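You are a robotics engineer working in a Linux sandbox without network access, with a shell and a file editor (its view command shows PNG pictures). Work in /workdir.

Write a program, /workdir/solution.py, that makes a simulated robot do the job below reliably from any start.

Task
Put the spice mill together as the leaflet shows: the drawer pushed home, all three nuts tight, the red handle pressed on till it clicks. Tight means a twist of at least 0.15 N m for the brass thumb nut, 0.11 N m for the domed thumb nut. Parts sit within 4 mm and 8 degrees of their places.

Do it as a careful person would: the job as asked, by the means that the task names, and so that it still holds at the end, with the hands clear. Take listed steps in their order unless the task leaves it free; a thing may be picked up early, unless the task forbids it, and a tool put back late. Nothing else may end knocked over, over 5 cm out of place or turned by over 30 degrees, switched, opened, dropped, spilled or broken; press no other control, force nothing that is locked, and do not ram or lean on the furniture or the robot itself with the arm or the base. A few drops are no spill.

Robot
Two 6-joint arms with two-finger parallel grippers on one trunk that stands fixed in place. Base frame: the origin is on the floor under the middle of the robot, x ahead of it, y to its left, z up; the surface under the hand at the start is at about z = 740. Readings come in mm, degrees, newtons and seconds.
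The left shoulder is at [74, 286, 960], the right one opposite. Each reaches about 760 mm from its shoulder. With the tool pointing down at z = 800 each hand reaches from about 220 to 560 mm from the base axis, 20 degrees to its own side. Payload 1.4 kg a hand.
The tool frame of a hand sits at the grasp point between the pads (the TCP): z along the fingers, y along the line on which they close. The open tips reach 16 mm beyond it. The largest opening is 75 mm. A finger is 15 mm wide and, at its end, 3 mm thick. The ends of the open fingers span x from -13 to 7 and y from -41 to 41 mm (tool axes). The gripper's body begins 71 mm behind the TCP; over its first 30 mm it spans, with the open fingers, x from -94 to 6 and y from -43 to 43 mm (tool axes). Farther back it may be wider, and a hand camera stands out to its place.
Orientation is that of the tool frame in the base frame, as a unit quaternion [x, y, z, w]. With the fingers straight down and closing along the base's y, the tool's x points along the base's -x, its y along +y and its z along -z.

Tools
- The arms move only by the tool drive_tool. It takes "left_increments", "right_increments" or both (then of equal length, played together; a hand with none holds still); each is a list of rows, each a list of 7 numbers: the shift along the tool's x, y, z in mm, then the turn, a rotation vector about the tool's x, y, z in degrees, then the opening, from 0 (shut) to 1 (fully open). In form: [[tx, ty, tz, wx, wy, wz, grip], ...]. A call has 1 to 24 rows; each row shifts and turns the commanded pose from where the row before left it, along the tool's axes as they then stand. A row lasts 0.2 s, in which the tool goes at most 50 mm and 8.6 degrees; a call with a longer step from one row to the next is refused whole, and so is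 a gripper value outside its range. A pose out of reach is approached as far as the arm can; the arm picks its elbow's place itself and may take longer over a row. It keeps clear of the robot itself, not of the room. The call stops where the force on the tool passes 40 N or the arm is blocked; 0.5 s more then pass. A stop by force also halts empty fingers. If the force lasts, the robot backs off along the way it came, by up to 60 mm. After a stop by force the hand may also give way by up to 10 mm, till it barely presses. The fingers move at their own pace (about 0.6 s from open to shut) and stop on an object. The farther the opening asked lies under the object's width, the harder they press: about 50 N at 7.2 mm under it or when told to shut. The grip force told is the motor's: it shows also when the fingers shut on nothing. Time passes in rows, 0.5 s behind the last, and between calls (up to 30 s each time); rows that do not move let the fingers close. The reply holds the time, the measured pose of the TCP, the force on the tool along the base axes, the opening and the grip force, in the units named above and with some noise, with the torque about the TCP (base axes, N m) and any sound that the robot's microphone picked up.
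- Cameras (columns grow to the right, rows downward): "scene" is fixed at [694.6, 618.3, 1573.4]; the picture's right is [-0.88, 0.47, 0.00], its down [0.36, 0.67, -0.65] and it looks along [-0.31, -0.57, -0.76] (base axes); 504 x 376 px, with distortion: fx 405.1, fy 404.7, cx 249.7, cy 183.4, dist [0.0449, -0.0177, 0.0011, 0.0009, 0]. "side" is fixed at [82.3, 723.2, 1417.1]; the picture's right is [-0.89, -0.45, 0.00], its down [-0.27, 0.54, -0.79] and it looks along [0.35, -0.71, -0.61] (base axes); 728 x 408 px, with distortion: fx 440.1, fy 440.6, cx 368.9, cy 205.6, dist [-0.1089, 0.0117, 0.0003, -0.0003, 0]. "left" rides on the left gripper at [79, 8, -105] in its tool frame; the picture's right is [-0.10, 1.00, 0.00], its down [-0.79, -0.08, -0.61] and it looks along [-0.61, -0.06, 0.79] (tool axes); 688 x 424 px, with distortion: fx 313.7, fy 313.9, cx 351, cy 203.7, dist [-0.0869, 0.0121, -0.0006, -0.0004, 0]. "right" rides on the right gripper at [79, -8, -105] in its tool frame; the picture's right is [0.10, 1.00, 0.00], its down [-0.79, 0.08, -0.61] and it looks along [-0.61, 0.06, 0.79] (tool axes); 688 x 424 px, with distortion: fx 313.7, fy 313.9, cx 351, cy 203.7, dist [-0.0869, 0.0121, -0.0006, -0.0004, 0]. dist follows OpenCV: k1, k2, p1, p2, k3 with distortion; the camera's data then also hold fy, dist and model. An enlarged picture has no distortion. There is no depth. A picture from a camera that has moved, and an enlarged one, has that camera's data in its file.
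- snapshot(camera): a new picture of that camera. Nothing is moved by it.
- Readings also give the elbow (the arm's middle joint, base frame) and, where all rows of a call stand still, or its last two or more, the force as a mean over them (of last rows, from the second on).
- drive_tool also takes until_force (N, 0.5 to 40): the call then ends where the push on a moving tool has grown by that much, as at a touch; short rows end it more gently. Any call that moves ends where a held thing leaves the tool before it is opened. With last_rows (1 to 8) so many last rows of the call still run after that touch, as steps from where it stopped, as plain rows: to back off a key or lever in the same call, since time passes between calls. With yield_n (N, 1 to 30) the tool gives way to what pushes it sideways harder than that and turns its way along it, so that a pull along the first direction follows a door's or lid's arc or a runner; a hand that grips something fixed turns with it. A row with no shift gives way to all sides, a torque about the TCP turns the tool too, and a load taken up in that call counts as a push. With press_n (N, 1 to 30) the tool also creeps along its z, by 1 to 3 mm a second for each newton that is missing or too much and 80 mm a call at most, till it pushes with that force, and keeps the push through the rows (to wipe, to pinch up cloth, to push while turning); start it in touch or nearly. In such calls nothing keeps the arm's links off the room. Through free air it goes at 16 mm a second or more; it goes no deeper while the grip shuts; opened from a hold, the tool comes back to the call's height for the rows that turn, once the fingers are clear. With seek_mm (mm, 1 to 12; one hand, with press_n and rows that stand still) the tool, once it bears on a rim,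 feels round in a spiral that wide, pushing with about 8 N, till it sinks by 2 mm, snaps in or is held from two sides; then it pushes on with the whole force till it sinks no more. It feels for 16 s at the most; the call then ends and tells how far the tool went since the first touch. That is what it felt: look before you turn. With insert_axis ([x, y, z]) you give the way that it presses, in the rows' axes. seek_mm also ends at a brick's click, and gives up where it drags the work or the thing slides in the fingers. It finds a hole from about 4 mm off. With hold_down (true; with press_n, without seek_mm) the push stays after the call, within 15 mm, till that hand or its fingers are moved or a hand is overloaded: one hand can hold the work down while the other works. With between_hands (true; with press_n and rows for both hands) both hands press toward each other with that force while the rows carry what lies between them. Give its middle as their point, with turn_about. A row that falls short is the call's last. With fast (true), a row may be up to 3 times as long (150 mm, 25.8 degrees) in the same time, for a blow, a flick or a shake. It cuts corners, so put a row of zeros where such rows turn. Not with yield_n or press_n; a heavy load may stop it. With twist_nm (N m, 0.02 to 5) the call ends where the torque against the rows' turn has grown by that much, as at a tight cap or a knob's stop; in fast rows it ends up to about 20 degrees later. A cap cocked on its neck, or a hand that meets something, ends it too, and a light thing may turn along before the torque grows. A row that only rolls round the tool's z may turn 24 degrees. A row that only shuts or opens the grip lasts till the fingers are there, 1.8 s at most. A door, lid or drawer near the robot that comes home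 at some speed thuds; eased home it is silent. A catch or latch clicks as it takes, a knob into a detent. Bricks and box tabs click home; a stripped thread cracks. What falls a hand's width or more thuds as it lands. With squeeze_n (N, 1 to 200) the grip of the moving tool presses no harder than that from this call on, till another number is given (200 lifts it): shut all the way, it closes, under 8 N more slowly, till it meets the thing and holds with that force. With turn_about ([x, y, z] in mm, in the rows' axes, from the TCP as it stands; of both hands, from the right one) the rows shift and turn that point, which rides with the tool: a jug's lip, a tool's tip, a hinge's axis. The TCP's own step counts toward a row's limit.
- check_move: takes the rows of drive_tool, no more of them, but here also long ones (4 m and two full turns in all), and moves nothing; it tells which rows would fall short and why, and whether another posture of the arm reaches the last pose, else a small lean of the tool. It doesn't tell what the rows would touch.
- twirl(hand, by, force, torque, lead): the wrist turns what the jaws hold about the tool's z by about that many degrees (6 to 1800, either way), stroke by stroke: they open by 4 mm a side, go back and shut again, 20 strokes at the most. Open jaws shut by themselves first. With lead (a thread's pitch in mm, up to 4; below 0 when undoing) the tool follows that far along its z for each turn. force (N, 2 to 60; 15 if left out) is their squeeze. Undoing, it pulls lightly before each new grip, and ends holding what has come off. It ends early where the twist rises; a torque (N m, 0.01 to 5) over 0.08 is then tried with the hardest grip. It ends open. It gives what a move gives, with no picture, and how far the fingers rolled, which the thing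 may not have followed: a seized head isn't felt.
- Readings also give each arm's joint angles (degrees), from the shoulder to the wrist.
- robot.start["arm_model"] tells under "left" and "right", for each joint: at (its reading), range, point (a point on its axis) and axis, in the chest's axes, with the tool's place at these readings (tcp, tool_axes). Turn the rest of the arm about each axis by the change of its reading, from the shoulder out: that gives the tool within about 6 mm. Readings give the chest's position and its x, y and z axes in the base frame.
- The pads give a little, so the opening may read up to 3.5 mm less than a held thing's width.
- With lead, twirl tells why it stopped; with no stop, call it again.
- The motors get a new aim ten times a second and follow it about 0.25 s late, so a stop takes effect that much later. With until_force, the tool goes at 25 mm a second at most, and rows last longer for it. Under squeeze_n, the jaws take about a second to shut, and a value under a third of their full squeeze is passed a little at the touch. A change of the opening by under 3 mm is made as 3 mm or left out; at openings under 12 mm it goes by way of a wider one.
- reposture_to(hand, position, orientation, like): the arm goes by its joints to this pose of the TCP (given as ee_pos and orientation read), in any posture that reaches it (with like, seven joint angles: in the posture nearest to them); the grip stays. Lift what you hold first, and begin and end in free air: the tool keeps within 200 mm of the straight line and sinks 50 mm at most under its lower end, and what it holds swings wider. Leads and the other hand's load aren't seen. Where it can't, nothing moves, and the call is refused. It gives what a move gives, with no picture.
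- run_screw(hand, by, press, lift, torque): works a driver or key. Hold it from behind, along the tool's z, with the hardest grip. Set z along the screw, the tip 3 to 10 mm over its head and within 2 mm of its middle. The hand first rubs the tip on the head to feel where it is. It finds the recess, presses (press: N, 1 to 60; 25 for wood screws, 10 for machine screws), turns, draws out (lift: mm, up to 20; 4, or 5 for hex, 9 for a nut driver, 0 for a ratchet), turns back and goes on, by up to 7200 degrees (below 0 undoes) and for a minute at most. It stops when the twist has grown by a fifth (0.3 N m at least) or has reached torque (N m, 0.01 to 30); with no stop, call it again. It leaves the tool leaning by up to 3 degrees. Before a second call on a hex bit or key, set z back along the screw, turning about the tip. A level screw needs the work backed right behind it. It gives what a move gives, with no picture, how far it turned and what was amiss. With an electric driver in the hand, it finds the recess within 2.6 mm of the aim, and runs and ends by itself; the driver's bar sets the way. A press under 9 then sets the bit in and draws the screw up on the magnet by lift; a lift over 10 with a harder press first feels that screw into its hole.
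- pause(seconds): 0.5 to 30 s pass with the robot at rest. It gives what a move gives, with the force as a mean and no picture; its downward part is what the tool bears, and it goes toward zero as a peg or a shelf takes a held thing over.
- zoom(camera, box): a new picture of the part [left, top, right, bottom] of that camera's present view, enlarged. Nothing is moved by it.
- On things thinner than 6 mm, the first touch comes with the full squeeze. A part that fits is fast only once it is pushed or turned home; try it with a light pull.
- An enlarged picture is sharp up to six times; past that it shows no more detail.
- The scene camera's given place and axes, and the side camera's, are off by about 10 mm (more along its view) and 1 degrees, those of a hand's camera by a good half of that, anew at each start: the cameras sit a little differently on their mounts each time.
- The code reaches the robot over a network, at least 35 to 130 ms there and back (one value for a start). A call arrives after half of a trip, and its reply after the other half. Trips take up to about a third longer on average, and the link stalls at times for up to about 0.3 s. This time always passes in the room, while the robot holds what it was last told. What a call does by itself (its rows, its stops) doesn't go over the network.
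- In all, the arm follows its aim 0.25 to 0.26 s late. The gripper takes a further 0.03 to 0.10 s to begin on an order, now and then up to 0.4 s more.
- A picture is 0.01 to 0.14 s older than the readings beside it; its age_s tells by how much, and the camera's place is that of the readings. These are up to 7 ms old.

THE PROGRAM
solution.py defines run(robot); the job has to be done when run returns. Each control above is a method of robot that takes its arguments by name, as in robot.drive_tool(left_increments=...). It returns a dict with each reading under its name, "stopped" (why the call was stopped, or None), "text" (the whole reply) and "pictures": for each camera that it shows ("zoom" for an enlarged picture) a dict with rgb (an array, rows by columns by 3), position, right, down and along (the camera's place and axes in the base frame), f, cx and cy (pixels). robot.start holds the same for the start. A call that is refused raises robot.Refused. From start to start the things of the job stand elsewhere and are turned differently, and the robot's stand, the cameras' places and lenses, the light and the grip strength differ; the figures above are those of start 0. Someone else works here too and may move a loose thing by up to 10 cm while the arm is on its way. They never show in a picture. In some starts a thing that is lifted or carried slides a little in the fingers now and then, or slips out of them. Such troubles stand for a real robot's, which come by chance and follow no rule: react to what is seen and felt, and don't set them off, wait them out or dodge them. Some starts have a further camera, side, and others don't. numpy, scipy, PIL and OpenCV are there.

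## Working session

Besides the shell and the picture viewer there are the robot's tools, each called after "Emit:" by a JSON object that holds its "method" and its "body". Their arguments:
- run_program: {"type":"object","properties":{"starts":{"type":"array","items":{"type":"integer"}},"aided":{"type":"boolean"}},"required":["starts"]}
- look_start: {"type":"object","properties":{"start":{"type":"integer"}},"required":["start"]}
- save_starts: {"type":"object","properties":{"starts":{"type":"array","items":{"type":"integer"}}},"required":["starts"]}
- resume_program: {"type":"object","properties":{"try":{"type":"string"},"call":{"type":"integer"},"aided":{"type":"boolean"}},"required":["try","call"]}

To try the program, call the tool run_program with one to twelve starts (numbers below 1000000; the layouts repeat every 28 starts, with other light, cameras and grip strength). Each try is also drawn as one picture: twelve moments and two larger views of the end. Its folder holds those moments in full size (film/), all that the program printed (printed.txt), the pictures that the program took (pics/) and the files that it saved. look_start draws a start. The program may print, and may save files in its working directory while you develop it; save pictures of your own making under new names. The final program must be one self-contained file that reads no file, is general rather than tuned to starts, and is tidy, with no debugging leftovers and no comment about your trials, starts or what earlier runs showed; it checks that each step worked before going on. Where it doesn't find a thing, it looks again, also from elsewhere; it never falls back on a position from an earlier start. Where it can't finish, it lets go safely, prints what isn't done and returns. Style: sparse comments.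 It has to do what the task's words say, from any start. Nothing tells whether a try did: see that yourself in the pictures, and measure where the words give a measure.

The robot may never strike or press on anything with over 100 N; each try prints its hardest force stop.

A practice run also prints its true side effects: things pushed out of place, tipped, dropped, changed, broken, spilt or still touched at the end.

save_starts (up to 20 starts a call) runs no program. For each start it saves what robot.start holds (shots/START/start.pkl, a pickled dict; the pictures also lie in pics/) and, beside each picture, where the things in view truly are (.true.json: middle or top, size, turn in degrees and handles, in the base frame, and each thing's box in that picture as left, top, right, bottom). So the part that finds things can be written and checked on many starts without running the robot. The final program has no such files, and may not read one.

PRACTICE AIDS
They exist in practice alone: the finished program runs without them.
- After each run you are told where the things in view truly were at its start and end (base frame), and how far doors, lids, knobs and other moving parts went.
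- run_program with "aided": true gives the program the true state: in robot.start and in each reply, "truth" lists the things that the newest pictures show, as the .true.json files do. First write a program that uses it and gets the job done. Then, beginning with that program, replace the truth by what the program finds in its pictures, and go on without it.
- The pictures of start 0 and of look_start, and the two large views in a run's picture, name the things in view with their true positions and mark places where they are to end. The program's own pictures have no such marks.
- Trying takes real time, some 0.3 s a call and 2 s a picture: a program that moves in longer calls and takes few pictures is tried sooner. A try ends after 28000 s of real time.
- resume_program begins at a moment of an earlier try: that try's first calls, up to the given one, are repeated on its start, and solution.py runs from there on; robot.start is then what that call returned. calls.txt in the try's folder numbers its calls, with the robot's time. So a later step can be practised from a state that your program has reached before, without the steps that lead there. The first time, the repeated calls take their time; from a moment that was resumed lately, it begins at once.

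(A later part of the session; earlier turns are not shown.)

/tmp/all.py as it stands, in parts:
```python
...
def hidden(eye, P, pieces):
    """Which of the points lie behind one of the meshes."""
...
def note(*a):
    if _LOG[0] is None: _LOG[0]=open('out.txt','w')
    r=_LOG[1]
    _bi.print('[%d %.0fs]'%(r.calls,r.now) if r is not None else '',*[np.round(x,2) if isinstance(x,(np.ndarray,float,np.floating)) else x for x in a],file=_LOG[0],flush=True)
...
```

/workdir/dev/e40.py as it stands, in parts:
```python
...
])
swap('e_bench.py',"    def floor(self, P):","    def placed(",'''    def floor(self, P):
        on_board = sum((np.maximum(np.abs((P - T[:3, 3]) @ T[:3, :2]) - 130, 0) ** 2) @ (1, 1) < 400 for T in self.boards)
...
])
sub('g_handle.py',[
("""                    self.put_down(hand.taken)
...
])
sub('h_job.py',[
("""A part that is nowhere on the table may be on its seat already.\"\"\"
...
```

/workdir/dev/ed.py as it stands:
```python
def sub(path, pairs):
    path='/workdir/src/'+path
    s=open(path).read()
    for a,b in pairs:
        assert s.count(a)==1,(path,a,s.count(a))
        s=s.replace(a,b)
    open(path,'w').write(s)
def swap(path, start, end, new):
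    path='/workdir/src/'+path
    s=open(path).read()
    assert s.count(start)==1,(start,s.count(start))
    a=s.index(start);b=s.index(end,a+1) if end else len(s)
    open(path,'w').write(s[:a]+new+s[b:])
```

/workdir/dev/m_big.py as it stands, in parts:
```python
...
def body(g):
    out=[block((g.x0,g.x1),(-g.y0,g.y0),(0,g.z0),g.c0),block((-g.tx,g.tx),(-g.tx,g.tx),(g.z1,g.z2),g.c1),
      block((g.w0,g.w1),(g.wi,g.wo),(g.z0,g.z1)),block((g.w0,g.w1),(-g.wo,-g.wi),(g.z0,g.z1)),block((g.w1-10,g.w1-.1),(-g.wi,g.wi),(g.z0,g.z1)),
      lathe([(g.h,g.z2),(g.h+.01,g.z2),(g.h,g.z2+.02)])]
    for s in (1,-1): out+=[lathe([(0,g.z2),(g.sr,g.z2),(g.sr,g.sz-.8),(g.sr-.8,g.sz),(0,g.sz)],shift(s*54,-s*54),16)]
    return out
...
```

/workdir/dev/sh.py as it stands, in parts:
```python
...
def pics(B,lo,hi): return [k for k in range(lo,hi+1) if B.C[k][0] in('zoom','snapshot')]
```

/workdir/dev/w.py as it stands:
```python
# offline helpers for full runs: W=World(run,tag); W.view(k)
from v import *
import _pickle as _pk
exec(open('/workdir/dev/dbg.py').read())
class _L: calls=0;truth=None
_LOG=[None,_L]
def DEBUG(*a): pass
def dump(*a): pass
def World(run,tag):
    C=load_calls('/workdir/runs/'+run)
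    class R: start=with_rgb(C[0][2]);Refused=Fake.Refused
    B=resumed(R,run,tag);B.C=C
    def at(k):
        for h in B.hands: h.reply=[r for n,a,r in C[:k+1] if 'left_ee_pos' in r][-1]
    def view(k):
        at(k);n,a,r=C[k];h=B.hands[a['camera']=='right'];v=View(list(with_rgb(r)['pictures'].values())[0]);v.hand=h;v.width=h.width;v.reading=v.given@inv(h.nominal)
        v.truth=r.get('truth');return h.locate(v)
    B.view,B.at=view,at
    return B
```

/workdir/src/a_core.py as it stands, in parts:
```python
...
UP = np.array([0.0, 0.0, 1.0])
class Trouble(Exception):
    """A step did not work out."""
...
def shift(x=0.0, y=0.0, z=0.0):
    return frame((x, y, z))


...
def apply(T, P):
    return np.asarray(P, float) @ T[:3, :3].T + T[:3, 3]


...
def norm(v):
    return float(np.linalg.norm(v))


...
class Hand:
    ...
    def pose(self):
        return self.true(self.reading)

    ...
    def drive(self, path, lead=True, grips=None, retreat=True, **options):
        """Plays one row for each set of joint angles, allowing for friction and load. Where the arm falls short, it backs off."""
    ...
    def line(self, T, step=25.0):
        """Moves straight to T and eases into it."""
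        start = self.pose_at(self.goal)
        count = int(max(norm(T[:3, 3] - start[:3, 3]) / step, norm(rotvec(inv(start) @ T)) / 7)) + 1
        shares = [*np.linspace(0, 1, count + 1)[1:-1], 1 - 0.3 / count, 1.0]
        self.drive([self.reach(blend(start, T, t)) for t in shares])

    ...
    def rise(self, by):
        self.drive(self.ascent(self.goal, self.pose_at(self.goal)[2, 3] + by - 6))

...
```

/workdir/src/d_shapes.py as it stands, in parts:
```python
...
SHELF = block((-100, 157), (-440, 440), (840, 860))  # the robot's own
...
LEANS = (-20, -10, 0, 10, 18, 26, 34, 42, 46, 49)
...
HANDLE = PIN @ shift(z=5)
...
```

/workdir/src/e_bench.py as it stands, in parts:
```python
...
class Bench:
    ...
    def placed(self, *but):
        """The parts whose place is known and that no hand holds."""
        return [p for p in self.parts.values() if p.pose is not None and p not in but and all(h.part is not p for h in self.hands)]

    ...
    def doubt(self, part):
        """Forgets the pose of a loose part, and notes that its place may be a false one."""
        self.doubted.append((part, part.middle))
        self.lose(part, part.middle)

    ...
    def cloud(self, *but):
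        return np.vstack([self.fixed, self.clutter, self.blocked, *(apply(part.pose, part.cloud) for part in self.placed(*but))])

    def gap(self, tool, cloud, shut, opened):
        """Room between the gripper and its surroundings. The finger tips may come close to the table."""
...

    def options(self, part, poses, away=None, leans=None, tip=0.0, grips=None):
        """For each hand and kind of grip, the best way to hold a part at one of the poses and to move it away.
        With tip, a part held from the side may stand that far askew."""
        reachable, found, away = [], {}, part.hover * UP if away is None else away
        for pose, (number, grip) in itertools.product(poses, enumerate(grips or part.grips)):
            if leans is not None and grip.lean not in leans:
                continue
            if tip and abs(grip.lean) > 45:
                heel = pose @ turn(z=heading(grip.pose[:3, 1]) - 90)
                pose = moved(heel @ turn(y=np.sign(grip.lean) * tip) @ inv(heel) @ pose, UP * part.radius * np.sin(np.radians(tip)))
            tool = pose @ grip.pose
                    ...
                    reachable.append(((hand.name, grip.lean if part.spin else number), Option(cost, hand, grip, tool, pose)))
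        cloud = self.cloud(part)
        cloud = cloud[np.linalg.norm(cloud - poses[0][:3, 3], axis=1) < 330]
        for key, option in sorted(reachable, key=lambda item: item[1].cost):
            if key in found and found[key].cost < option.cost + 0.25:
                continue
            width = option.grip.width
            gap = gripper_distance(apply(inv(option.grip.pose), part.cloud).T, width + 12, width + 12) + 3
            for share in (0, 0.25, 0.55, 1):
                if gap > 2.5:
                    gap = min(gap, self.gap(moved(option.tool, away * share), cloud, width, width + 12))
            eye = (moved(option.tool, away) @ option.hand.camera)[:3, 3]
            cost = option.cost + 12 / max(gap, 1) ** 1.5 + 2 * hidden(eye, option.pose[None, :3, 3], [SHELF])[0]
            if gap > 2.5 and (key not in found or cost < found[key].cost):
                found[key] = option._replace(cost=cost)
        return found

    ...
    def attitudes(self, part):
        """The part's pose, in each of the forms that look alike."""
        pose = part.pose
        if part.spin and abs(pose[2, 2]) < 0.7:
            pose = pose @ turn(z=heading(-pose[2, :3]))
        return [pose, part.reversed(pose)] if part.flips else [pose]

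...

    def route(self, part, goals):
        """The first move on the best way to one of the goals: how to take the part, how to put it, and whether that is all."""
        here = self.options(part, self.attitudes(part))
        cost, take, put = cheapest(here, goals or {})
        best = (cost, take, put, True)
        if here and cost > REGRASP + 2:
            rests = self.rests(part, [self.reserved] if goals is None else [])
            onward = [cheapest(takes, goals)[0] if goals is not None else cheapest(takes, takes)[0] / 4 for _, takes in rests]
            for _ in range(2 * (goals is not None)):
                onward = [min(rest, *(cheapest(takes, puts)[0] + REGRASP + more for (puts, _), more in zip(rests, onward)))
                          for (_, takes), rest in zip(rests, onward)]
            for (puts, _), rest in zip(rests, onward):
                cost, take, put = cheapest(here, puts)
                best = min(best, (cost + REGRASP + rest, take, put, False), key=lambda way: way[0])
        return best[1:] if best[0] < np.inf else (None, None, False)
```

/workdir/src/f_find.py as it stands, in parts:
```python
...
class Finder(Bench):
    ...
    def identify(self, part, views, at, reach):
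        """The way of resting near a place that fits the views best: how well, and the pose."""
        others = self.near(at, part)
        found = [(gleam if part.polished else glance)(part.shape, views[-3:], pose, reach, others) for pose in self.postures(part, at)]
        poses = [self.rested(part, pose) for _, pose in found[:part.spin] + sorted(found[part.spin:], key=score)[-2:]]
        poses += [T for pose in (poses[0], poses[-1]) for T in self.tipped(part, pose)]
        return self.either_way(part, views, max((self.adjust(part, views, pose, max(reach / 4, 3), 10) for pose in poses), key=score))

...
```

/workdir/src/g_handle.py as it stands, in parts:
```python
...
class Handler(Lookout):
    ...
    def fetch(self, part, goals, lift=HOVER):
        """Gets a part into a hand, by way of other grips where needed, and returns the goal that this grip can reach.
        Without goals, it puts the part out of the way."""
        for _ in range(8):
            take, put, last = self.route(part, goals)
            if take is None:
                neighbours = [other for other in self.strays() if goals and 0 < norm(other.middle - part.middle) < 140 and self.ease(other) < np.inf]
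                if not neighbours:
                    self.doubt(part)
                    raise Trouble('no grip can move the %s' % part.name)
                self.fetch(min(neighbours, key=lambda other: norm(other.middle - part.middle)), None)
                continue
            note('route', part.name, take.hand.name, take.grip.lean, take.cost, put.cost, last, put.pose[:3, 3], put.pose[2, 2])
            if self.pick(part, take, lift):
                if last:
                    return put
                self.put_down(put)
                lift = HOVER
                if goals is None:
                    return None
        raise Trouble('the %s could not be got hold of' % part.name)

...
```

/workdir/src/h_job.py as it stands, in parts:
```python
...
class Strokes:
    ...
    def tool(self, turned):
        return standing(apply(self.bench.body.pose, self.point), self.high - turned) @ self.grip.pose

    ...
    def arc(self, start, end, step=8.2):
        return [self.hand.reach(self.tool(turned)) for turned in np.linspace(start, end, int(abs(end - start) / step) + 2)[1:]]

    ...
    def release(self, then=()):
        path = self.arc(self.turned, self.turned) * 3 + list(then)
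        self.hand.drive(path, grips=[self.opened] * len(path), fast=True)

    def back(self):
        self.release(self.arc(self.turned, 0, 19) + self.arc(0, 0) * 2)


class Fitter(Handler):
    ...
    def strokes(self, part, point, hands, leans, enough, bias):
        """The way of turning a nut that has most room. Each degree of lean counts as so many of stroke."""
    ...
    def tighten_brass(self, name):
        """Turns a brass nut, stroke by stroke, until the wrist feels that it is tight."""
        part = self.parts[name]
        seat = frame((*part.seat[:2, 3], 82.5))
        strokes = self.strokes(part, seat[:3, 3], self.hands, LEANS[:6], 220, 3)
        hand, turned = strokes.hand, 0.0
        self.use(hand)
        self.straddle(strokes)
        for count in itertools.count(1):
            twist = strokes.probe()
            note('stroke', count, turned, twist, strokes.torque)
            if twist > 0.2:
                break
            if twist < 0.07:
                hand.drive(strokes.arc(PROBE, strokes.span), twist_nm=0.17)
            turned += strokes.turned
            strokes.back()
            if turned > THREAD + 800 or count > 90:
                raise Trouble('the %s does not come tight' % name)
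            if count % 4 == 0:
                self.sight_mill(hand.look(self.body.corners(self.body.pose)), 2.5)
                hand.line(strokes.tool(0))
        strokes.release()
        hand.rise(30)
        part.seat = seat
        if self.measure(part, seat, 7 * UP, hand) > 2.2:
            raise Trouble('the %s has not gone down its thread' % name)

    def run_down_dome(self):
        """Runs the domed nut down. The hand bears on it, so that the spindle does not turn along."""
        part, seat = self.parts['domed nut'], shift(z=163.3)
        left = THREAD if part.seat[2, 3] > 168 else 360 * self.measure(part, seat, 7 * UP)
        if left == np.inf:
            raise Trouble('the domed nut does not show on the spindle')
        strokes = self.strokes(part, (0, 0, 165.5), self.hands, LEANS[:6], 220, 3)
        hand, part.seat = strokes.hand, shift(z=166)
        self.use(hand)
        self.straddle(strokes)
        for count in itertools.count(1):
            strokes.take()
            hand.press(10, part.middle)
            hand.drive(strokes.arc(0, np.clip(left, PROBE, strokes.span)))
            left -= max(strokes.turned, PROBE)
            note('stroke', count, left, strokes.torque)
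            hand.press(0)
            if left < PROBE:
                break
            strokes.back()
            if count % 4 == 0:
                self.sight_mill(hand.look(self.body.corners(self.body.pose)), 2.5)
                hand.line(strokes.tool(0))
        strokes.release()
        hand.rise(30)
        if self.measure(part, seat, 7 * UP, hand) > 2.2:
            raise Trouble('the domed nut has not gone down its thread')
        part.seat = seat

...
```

```bash
cd /workdir; cat dev/t_.py; cat dev/sh.py | head -40; cat src/d_shapes.py; ls runs/040_start133 | head -30
```

```text
from sh import *
B=World('040_start133',17);B.at(875)
p=B.parts['handle'];V=[B.view(k) for k in pics(B,872,875)];s,T=B.identify(p,V,np.array([297.6,-239.5,753]),10);p.pose=T
print(s,p.middle,T[:3,2],B.body.pose[:3,3],[h.kin.limits.T for h in B.hands][1])
cloud=B.cloud(p);R=[]
for pose in B.attitudes(p):
  for g in p.grips:
    tool=pose@g.pose
    if tool[2,2]>0.05 or abs(tool[2,1])>0.6: continue
    for h in B.hands:
        sl=min(h.slack(tool),h.slack(moved(tool,42*UP)))
        if sl>-5:
            gap=[B.gap(moved(tool,42*UP*k),cloud,g.width,g.width+12) for k in (0,0.55,1)]
            R.append((min(gap),h.name,g.lean,round(sl),np.round(tool[:3,2],2),round(tool[2,1],2),np.round(gap)))
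for r in sorted(R,key=score)[::-1][:8]: print(r)
# free search
import itertools
R=[]
for yaw,lean,tw in itertools.product(range(0,360,15),range(0,76,8),(-90,-60,-30,0,30,60,90,180)):
    tool=pointing(p.middle,yaw,lean)@turn(z=tw)@shift(z=-12)
    if abs(tool[2,1])>0.5: continue
    for h in B.hands:
        sl=h.slack(tool)
        if sl>2:
            w=26+7*abs(tool[:3,1]@T[:3,2]);gap=B.gap(tool,cloud,w,w+12)
            if gap>2.5: R.append((gap,h.name,yaw,lean,tw,round(sl),round(tool[2,1],2),round(abs(tool[:3,1]@T[:3,2]),2),round(B.gap(moved(tool,42*UP),cloud,w,w+12)),round(B.gap(tool@shift(z=-42),cloud,w,w+12))))
print(len(R))
for r in sorted(R,key=score)[::-1][:14]: print(r)
# sh.py run tag out  k,x,y,z,size ... : crops of plain pictures round points
from w import *
import v as _v;_v.note=_v.DEBUG=lambda *a:0
def crops(B,items,cols=4,w=370):
    ims=[]
    for k,P,size in items:
        v=B.view(k);uv=v.project(np.array(P,float));r=size*v.f[0]/norm(v.pose[:3,3]-P)
        M=np.array([[w/2/r,0,w/2-uv[0]*w/2/r],[0,w/2/r,w/2-uv[1]*w/2/r]]);im=cv2.warpAffine(v.rgb,M,(w,w),flags=cv2.INTER_CUBIC)
        cv2.putText(im,str(k),(3,18),0,.6,(255,255,0),2);ims.append(im[...,::-1])
    return ims
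def save(ims,cols=4):
    while len(ims)%cols: ims.append(ims[0]*0)
    cv2.imwrite('/tmp/a.png',np.vstack([np.hstack(ims[k:k+cols]) for k in range(0,len(ims),cols)]))
def pics(B,lo,hi): return [k for k in range(lo,hi+1) if B.C[k][0] in('zoom','snapshot')]


# ---------------------------------------------------------------- the gripper and the parts

FINGER = np.array([(-70, -90, 2.5, 24), (-50.1, -61.4, 2.5, 23.86), (-30, -46.9, 2.2, 15.61), (-10.4, -28.5, 0.58, 7.64), (16, -6.4, 0, 2.84)])
HOUSINGS = np.array([((-94, -45, -120), (7, 45, -59)), ((-80, -36, -150), (-8, 36, -120)), ((-134, -90, -230), (46, 90, -140)),
                     ((66, -25, -131), (103, 25, -93)), ((-14, -15, -135), (70, 15, -105))], float)
HALF_HOUSINGS = np.ptp(HOUSINGS, axis=1)[..., None] / 2
SHELF = block((-100, 157), (-440, 440), (840, 860))  # the robot's own
HOVER = 42.0
AROUND = range(0, 360, 15)
LEANS = (-20, -10, 0, 10, 18, 26, 34, 42, 46, 49)
SIDEWAYS = (-90, -60, -50, 50, 60, 75, 90)
UNDER = (-105, -75, 55, 105, 120, 128, 135)
ASLANT = 1000  # leans from here on label the grips that take a lying part askew


def finger_pair(width):
    rings = np.array([[(6, inner, z), (6, outer, z), (3 + back / 2, outer, z), (back, inner + 2, z), (back, inner, z)]
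                      for z, back, inner, outer in FINGER]) + (0, width / 2, 0)
    return solid(rings), solid(rings[:, ::-1] * (1, -1, 1))


def gripper(width):
    return Shape(*finger_pair(width), block((-94, 7), (-45, 45), (-100, -59)))


def gripper_distance(P, shut, opened):
    """Least distance of points (columns, in the tool frame) from the hand, with the fingers anywhere between two widths."""
    x, y, z = P
    back, outer = np.interp(z, FINGER[:, 0], FINGER[:, 1]), np.interp(z, FINGER[:, 0], FINGER[:, 3])
    finger = np.max([z - 16, -80 - z, x - 6, 0.77 * (back - x), shut / 2 - abs(y), 0.93 * (abs(y) - opened / 2 - outer)], axis=0)
    return min(finger.min(initial=25), (np.abs(P - HOUSINGS.mean(1)[..., None]) - HALF_HOUSINGS).max(1).min(initial=25))


@functools.lru_cache(8)
def gripper_corners(width):
    tips = [(x, side * (width / 2 + y), z) for z, back, inner, outer in FINGER[[0, 4]] for x in (back, 6) for y in (0, outer) for side in (1, -1)]
    return np.array(tips + [corner for box in HOUSINGS for corner in itertools.product(*box.T)])


def surface_points(piece, spacing=4.0):
    points, faces = piece
    a, b, c = points[faces.T]
    size = np.cumsum(np.linalg.norm(np.cross(b - a, c - a), axis=1) / 2 + 1e-9)
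    chosen = np.searchsorted(size, np.arange(0, size[-1], spacing ** 2))
    shares = np.random.default_rng(0).dirichlet((0.6, 0.6, 0.6), len(chosen))
    return np.einsum('nk,nkj->nj', shares, points[faces[chosen]])


def disc_profile(inner, outer, height, inside, outside):
    """A ring with chamfers of the given sizes."""
    lower = [(inner, inside), (inner + inside, 0), (outer - outside, 0), (outer, outside)]
    return lower + [(r, height - z) for r, z in lower[::-1]]


def peg(radius, low, high, T):
    return lathe([(0, low), (radius, low), (radius, high - 0.8), (radius - 0.8, high), (0, high)], T, 14)


def rim(radius, height, T=np.eye(4)):
    """The edge of a hole in a flat top."""
    return lathe([(radius, height), (radius + 0.01, height), (radius, height + 0.02)], T)


Grip = collections.namedtuple('Grip', 'pose width lean')


def grips(point, width, floor, beyond=5.0, yaws=AROUND, leans=LEANS):
    """Tool poses that pinch a part at a point, with the tips past it but above the floor."""
    found = []
    for yaw, lean in itertools.product(yaws, leans):
        room = (point[2] - floor - 6.2 * abs(np.sin(np.radians(lean)))) / np.cos(np.radians(min(abs(lean), 85)))
        found.append(Grip(pointing(point, yaw, lean) @ shift(z=np.clip(room, 1.5, beyond) - 16), width, lean))
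    return found


def round_grips(height, width, floor, beyond, length):
    """Grips across a round part from all sides and, for when it lies, from end to end and askew."""
    ends = [Grip(shift(z=length / 2) @ turn(z=yaw) @ turn(x=side * 90) @ shift(z=min(beyond, width / 5) - 16), length, side * 270)
            for yaw in range(0, 360, 6) for side in (1, -1)]
    askew = [Grip(shift(z=length / 2) @ turn(y=-90) @ pose, np.abs(direction(yaw)[:2]) @ (width, length), ASLANT + 100 * yaw + lean)
             for yaw in np.arange(0, 360, 22.5) if yaw % 90 for pose, _, lean in grips((0, 0, 0), 0, 1.8 - width / 2, 4, (yaw,), (42, 46, 50))]
    return grips((0, 0, height), width, floor, beyond, leans=LEANS + SIDEWAYS + UNDER + (-120,)) + ends + askew


def head_grips(width, length):
    """Grips across a round part that stands on its head."""
    return [Grip(shift(z=length) @ turn(y=180) @ pose, width, lean - 180)
            for pose, _, lean in grips((0, 0, 8), width, 1.8, 5, leans=(0, 18, 34, 42, 46, 50, 55))]


# Colours as the logarithms of green, of red over green and of blue over green.
WALNUT, PINE, STEEL, IRON = (4.1, 0.34, -0.29), (4.55, 0.25, -0.36), (4.5, 0.08, -0.1), (3.75, 0.01, -0.02)
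BRASS, WHITE, RED, GREEN, CREAM = (4.45, 0.28, -1.04), (4.95, 0.05, -0.09), (3.9, 0.95, -0.11), (4.6, -0.12, -0.19), (5.1, 0.08, -0.12)


class Part:
    """A thing of the job. Its origin is at the foot of its axis; once it is on the mill, seat is its pose there.
    Lying on its side, a part with a flange may sag by some degrees onto its foot."""

    def __init__(self, name, pieces, colour, weight=0.0, grips=(), spin=True, flips=False, polished=False, hover=HOVER, sag=0):
        self.name, self.shape, self.colour, self.weight = name, Shape(*pieces), colour, weight
        self.grips, self.spin, self.flips, self.polished, self.hover, self.sag = grips, spin, flips, polished, hover, sag
        self.cloud = surface_points(self.shape.at(np.eye(4)))
        self.box = np.array([self.shape.points.min(0), self.shape.points.max(0)])
        self.height, self.radius = self.box[1, 2], np.linalg.norm(self.shape.points[:, :2], axis=1).max()
        self.pose = self.seat = self.last = self.fell = None

    @property
    def middle(self):
        return apply(self.pose, self.box.mean(0))

    @property
    def mesh(self):
        return self.shape.at(self.pose)

    def reversed(self, T):
        """A pose, turned end for end."""
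        return T @ shift(z=self.height) @ turn(x=180)

    def corners(self, T):
        return apply(T, list(itertools.product(*self.box.T)))


STUDS = (shift(-54, 54), shift(54, -54))
CRANK = shift(z=147) @ turn(z=-90)
DROOPING = CRANK @ shift(11) @ turn(y=3) @ shift(-11)
PIN = shift(88)
HANDLE = PIN @ shift(z=5)
DRAWER = shift(-62.2, 0, 12)


def make_parts():
    turns = (np.eye(4), turn(z=180))
    body = [block((-64, 72), (-72, 72), (0, 12), 2), block((-70.2, 70.2), (-70.2, 70.2), (66, 76), 6.5),
            block((-62.2, 62), (47.4, 61.8), (12, 66)), block((-62.2, 62), (-61.8, -47.4), (12, 66)),
            block((50, 61.9), (-47.4, 47.4), (12, 66)), block((-62.1, -50), (-47.4, 47.4), (50.4, 66)),
            rim(20.5, 76), *(peg(2.85, 76, 100.2, T) for T in STUDS)]
    drawer = [block((-7.7, 0), (-52.8, 52.8), (0, 41.3), 1),
              block((0, 100.2), (-46.1, 46.1), (0, 2, 33.4, 35, 36, 36, 35, 33.4, 4.4), 3, (1, 0, 0, 0.4, 1.8, 3.5, 4.9, 5.3, 5.3)),
              lathe([(0, 0), (4.7, 0), (4.7, 6.3), (8.8, 9.2), (8.8, 18.7), (7.3, 20.2), (0, 20.2)], shift(-7.7, 0, 21.2) @ turn(y=-90), 16)]
    hopper = [lathe([(25.5, 0), (31.05, 0), (31.05, 13), (29.2, 13), (41.9, 35.8), (38.8, 35.8), (25.5, 13)], sides=36),
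              lathe([(4.2, 34.5), (10.1, 34.5), (10.1, 49.3), (9.4, 50), (5.7, 50), (4.2, 48.5)], sides=20),
              *(block((9, 41), (-4, 4), (34.4, 38.2), T=T) for T in turns), *(block((28, 88), (-12.05, 12.05), (0, 3.5), 6.3, T=T) for T in turns),
              *(rim(3.55, 3.5, T @ shift(76.4)) for T in turns)]
    crank = [lathe([(4.1, 0), (11.03, 0), (11.03, 15.1), (10.33, 15.8), (5.05, 15.8), (4.1, 14.85)]), block((8, 95.8), (-6.7, 6.7), (0, 5), 1),
             peg(2.92, 5, 22.6, PIN)]
    ring = [(14.7, 0), (19, 0), (20, 1), (20, 16), (24.5, 16), (24.5, 27), (23.5, 28), (18.95, 28), (14.7, 15.8)]
    spindle = [(0, 0), (3, 0), (3, 10), (13.5, 10), (8, 29.3), (3.93, 29.3), (3.93, 109.7), (2.85, 110.4), (2.85, 122.8), (2.05, 123.6), (0, 123.6)]
    nut = [(3.3, 0), (7.7, 0), (7.7, 7.3), (11.25, 7.3), (11.25, 19.3), (11, 20), (4.16, 20), (3.3, 19.15)]
    wheel = [(4.47, 0), (16.7, 0), (16.7, 8.55), (16.58, 9), (5.28, 9), (4.47, 8.2)]
    dome = [(3.2, 0.8), (4.05, 0), (10.4, 0), (10.9, 0.5), (10.9, 13.7), (10.65, 13.9), (10, 16.7), (8.05, 19.7), (4.8, 22), (0, 23), (0, 10), (3.2, 10)]
    handle = [(3, 1.5), (4.5, 0), (8.9, 0), (12.92, 10), (13, 18), (11.96, 26), (7.85, 31.2), (4, 32.6), (0, 33), (0, 19), (3, 19)]
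    walls = [g for y in (43.5, -43.5) for g in grips((45, y, 30), 5.3, 0, 10, (0, 180))]
    walls += grips((-1.2, -20, 33), 13, 0, 8, (90,)) + grips((-1.2, 20, 33), 13, 0, 8, (270,))
    ledges = [g for y in (45.3, -45.3) for g in grips((0, y, 72), 51.5, 0, 6, (0, 180))]
    washer = [lathe(disc_profile(3.55, 10.5, 3, 0.6, 0.5))]
    flat = [Grip(pointing((0, 0, 1), yaw, lean) @ shift(-min(lean / 3, 4), 0, -16), 21, lean) for yaw in AROUND for lean in (1, 12, 24)]
    parts = [Part('body', body, WALNUT, 0, ledges, spin=False),
             Part('spindle', [lathe(spindle, sides=16)], STEEL, 1.05,
                  grips((0, 0, 98), 7.9, 0, 12) + grips((0, 0, 80), 7.9, 0, 3, leans=SIDEWAYS + UNDER), hover=60),
             Part('crank', crank, IRON, 0.8, grips((0, 0, 12), 22, 6, 6), spin=False),
             *(Part(which + ' washer', washer, STEEL, 0.07, grips((0, 0, 2), 21, -2.5, 3) + flat, flips=True) for which in ('first', 'second')),
             Part('hopper', hopper, IRON, 3, grips((0, 0, 46), 20.2, 39.5, 7), spin=False),
             Part('drawer', drawer, PINE, 1, walls, spin=False),
             Part('wheel', [lathe(wheel, sides=36)], BRASS, 0.6, round_grips(6, 33.6, 1.8, 4.2, 9), flips=True),
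             *(Part(which + ' brass nut', [lathe(nut)], BRASS, 0.5, round_grips(14, 22.8, 6, 6, 20) + head_grips(22.8, 20), sag=26)
               for which in ('first', 'second')),
             Part('handle', [lathe(handle, sides=24)], RED, 0.15, round_grips(16, 26, 2, 7, 33)),
             Part('ring burr', [lathe(ring, sides=36)], STEEL, 1.5, round_grips(23.5, 49, 17.5, 6, 28) + head_grips(49, 28), sag=16.7),
             Part('spacer', [lathe(disc_profile(4.42, 8.02, 12, 0.82, 0.5))], WHITE, 0.02, round_grips(7.5, 16, 2, 4, 12), flips=True),
             Part('domed nut', [lathe(dome)], STEEL, 0.5, round_grips(9, 22, 2.5, 5.5, 23), polished=True)]
    parts[0].cloud = parts[0].cloud[np.hypot(*parts[0].cloud.T[:2]) > 20.4]
    return {part.name: part for part in parts}
calls.pkl
calls.txt
d0049_001.jpg
d0063_002.jpg
d0077_003.jpg
d0085_004.jpg
d0088_005.jpg
d0108_006.jpg
d0108_007.jpg
d0108_008.jpg
d0108_009.jpg
d0108_010.jpg
d0108_011.jpg
d0108_012.jpg
d0115_013.jpg
d0127_014.jpg
d0134_015.jpg
d0139_016.jpg
d0143_017.jpg
d0146_018.jpg
d0152_019.jpg
d0154_020.jpg
d0162_021.jpg
d0166_022.jpg
d0173_023.jpg
d0176_024.jpg
d0184_025.jpg
d0189_026.jpg
d0193_027.jpg
d0201_028.jpg
```

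```bash
cd /workdir/dev; export OMP_NUM_THREADS=1; cp -r ../src ../src_040; cat > e_.py <<'EOF'
from ed import *
sub('e_bench.py',[
("""    def options(self, part, poses, away=None, leans=None, tip=0.0, grips=None):
        \"\"\"For each hand and kind of grip, the best way to hold a part at one of the poses and to move it away.
""","""    def options(self, part, poses, away=None, leans=None, tip=0.0, grips=None, room=2.5):
        \"\"\"For each hand and kind of grip, the best way to hold a part at one of the poses and to move it away, with so much room.
"""),
("""            for share in (0, 0.25, 0.55, 1):
                if gap > 2.5:
""","""            if gap <= 2.5:
                continue
            for share in (0, 0.25, 0.55, 1):
                if gap > room:
"""),
("""            cost = option.cost + 12 / max(gap, 1) ** 1.5 + 2 * hidden(eye, option.pose[None, :3, 3], [SHELF])[0]
            if gap > 2.5 and (""","""            cost = option.cost + 12 / max(gap, 1) ** 1.5 + 5 * max(1 - gap, 0) + 2 * hidden(eye, option.pose[None, :3, 3], [SHELF])[0]
            if gap > room and ("""),
("""    def route(self, part, goals):""","""    def route(self, part, goals, room=2.5):"""),
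("""        here = self.options(part, self.attitudes(part))
        cost, take""","""        here = self.options(part, self.attitudes(part), room=room)
        cost, take"""),
])
sub('g_handle.py',[
("""                if not neighbours:
                    self.doubt(part)
                    raise Trouble('no grip can move the %s' % part.name)
                self.fetch(min(neighbours, key=lambda other: norm(other.middle - part.middle)), None)
                continue
""","""                if neighbours:
                    self.fetch(min(neighbours, key=lambda other: norm(other.middle - part.middle)), None)
                    continue
                take, put, last = self.route(part, goals, -2.5)
            if take is None:
                self.doubt(part)
                raise Trouble('no grip can move the %s' % part.name)
"""),
("""        Without goals, it puts the part out of the way.\"\"\"""","""        Without goals, it puts the part out of the way. Only where nothing else helps may the open fingers brush what stands next to it.\"\"\""""),
])
sub('h_job.py',[
("""    @property
    def torque(self):
        return self.hand.reply[self.hand.name + '_ft_torque'][2]

""",""),
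("""note('stroke', count, turned, twist, strokes.torque)""","""note('stroke', count, turned, twist)"""),
("""note('stroke', count, left, strokes.torque)""","""note('stroke', count, left)"""),
("""                hand.line(strokes.tool(0))
        strokes.release()
        hand.rise(30)
        part.seat = seat
""","""                hand.line(strokes.tool(0))
        for _ in range(3):
            strokes.back()
            strokes.take()
            hand.drive(strokes.arc(0, 15, 3), twist_nm=0.3)
        strokes.release()
        hand.rise(30)
        part.seat = seat
"""),
])
EOF
python3 e_.py; cat > t_.py <<'EOF'
from sh import *
import time
B=World('040_start133',17);B.at(875)
p=B.parts['handle'];V=[B.view(k) for k in pics(B,872,875)];s,T=B.identify(p,V,np.array([297.6,-239.5,753]),10);p.pose=T
print(s,p.middle,T[:3,2],B.body.pose[:3,3])
crank=B.parts['crank']
goals=B.options(p,[B.body.pose@shift(z=1)@crank.seat@HANDLE@shift(z=3.6)],28*UP,(-60,-50,*LEANS[:6]))
for room in (2.5,-2.5,-4):
    t=time.time();take,put,last=B.route(p,goals,room)
    print(room,take and (take.hand.name,take.grip.lean,take.cost,take.tool[:3,2],put.cost,put.pose[:3,3],last),time.time()-t)
    if take:
        print(B.gap(take.tool,B.cloud(p),take.grip.width,take.grip.width+12),[ (o.name,B.gap(take.tool,apply(o.pose,o.cloud),26,38)) for o in B.placed(p)][:4])
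EOF
python3 t_.py
```

```text
0.4354527586785526 [ 297.62 -239.47  752.39] [-0.12 -0.99  0.  ] [ 278.43 -144.58  740.32]
2.5 None 0.18709516525268555
-2.5 ('right', 75, np.float64(26.010525569656295), array([-0.22,  0.29, -0.93]), np.float64(1.0115156286638856), array([ 437.21, -201.98,  753.07]), False) 8.973495960235596
-1.3897858964086254 [('body', np.float64(-1.3897858964086254)), ('spindle', np.float64(-1.3897858964086254)), ('crank', np.float64(-1.3897858964086254)), ('first washer', np.float64(-1.3897858964086254))]
-4 ('right', 75, np.float64(26.010525569656295), array([-0.22,  0.29, -0.93]), np.float64(1.0115156286638856), array([ 437.21, -201.98,  753.07]), False) 8.620129346847534
-1.3897858964086254 [('body', np.float64(-1.3897858964086254)), ('spindle', np.float64(-1.3897858964086254)), ('crank', np.float64(-1.3897858964086254)), ('first washer', np.float64(-1.3897858964086254))]
```

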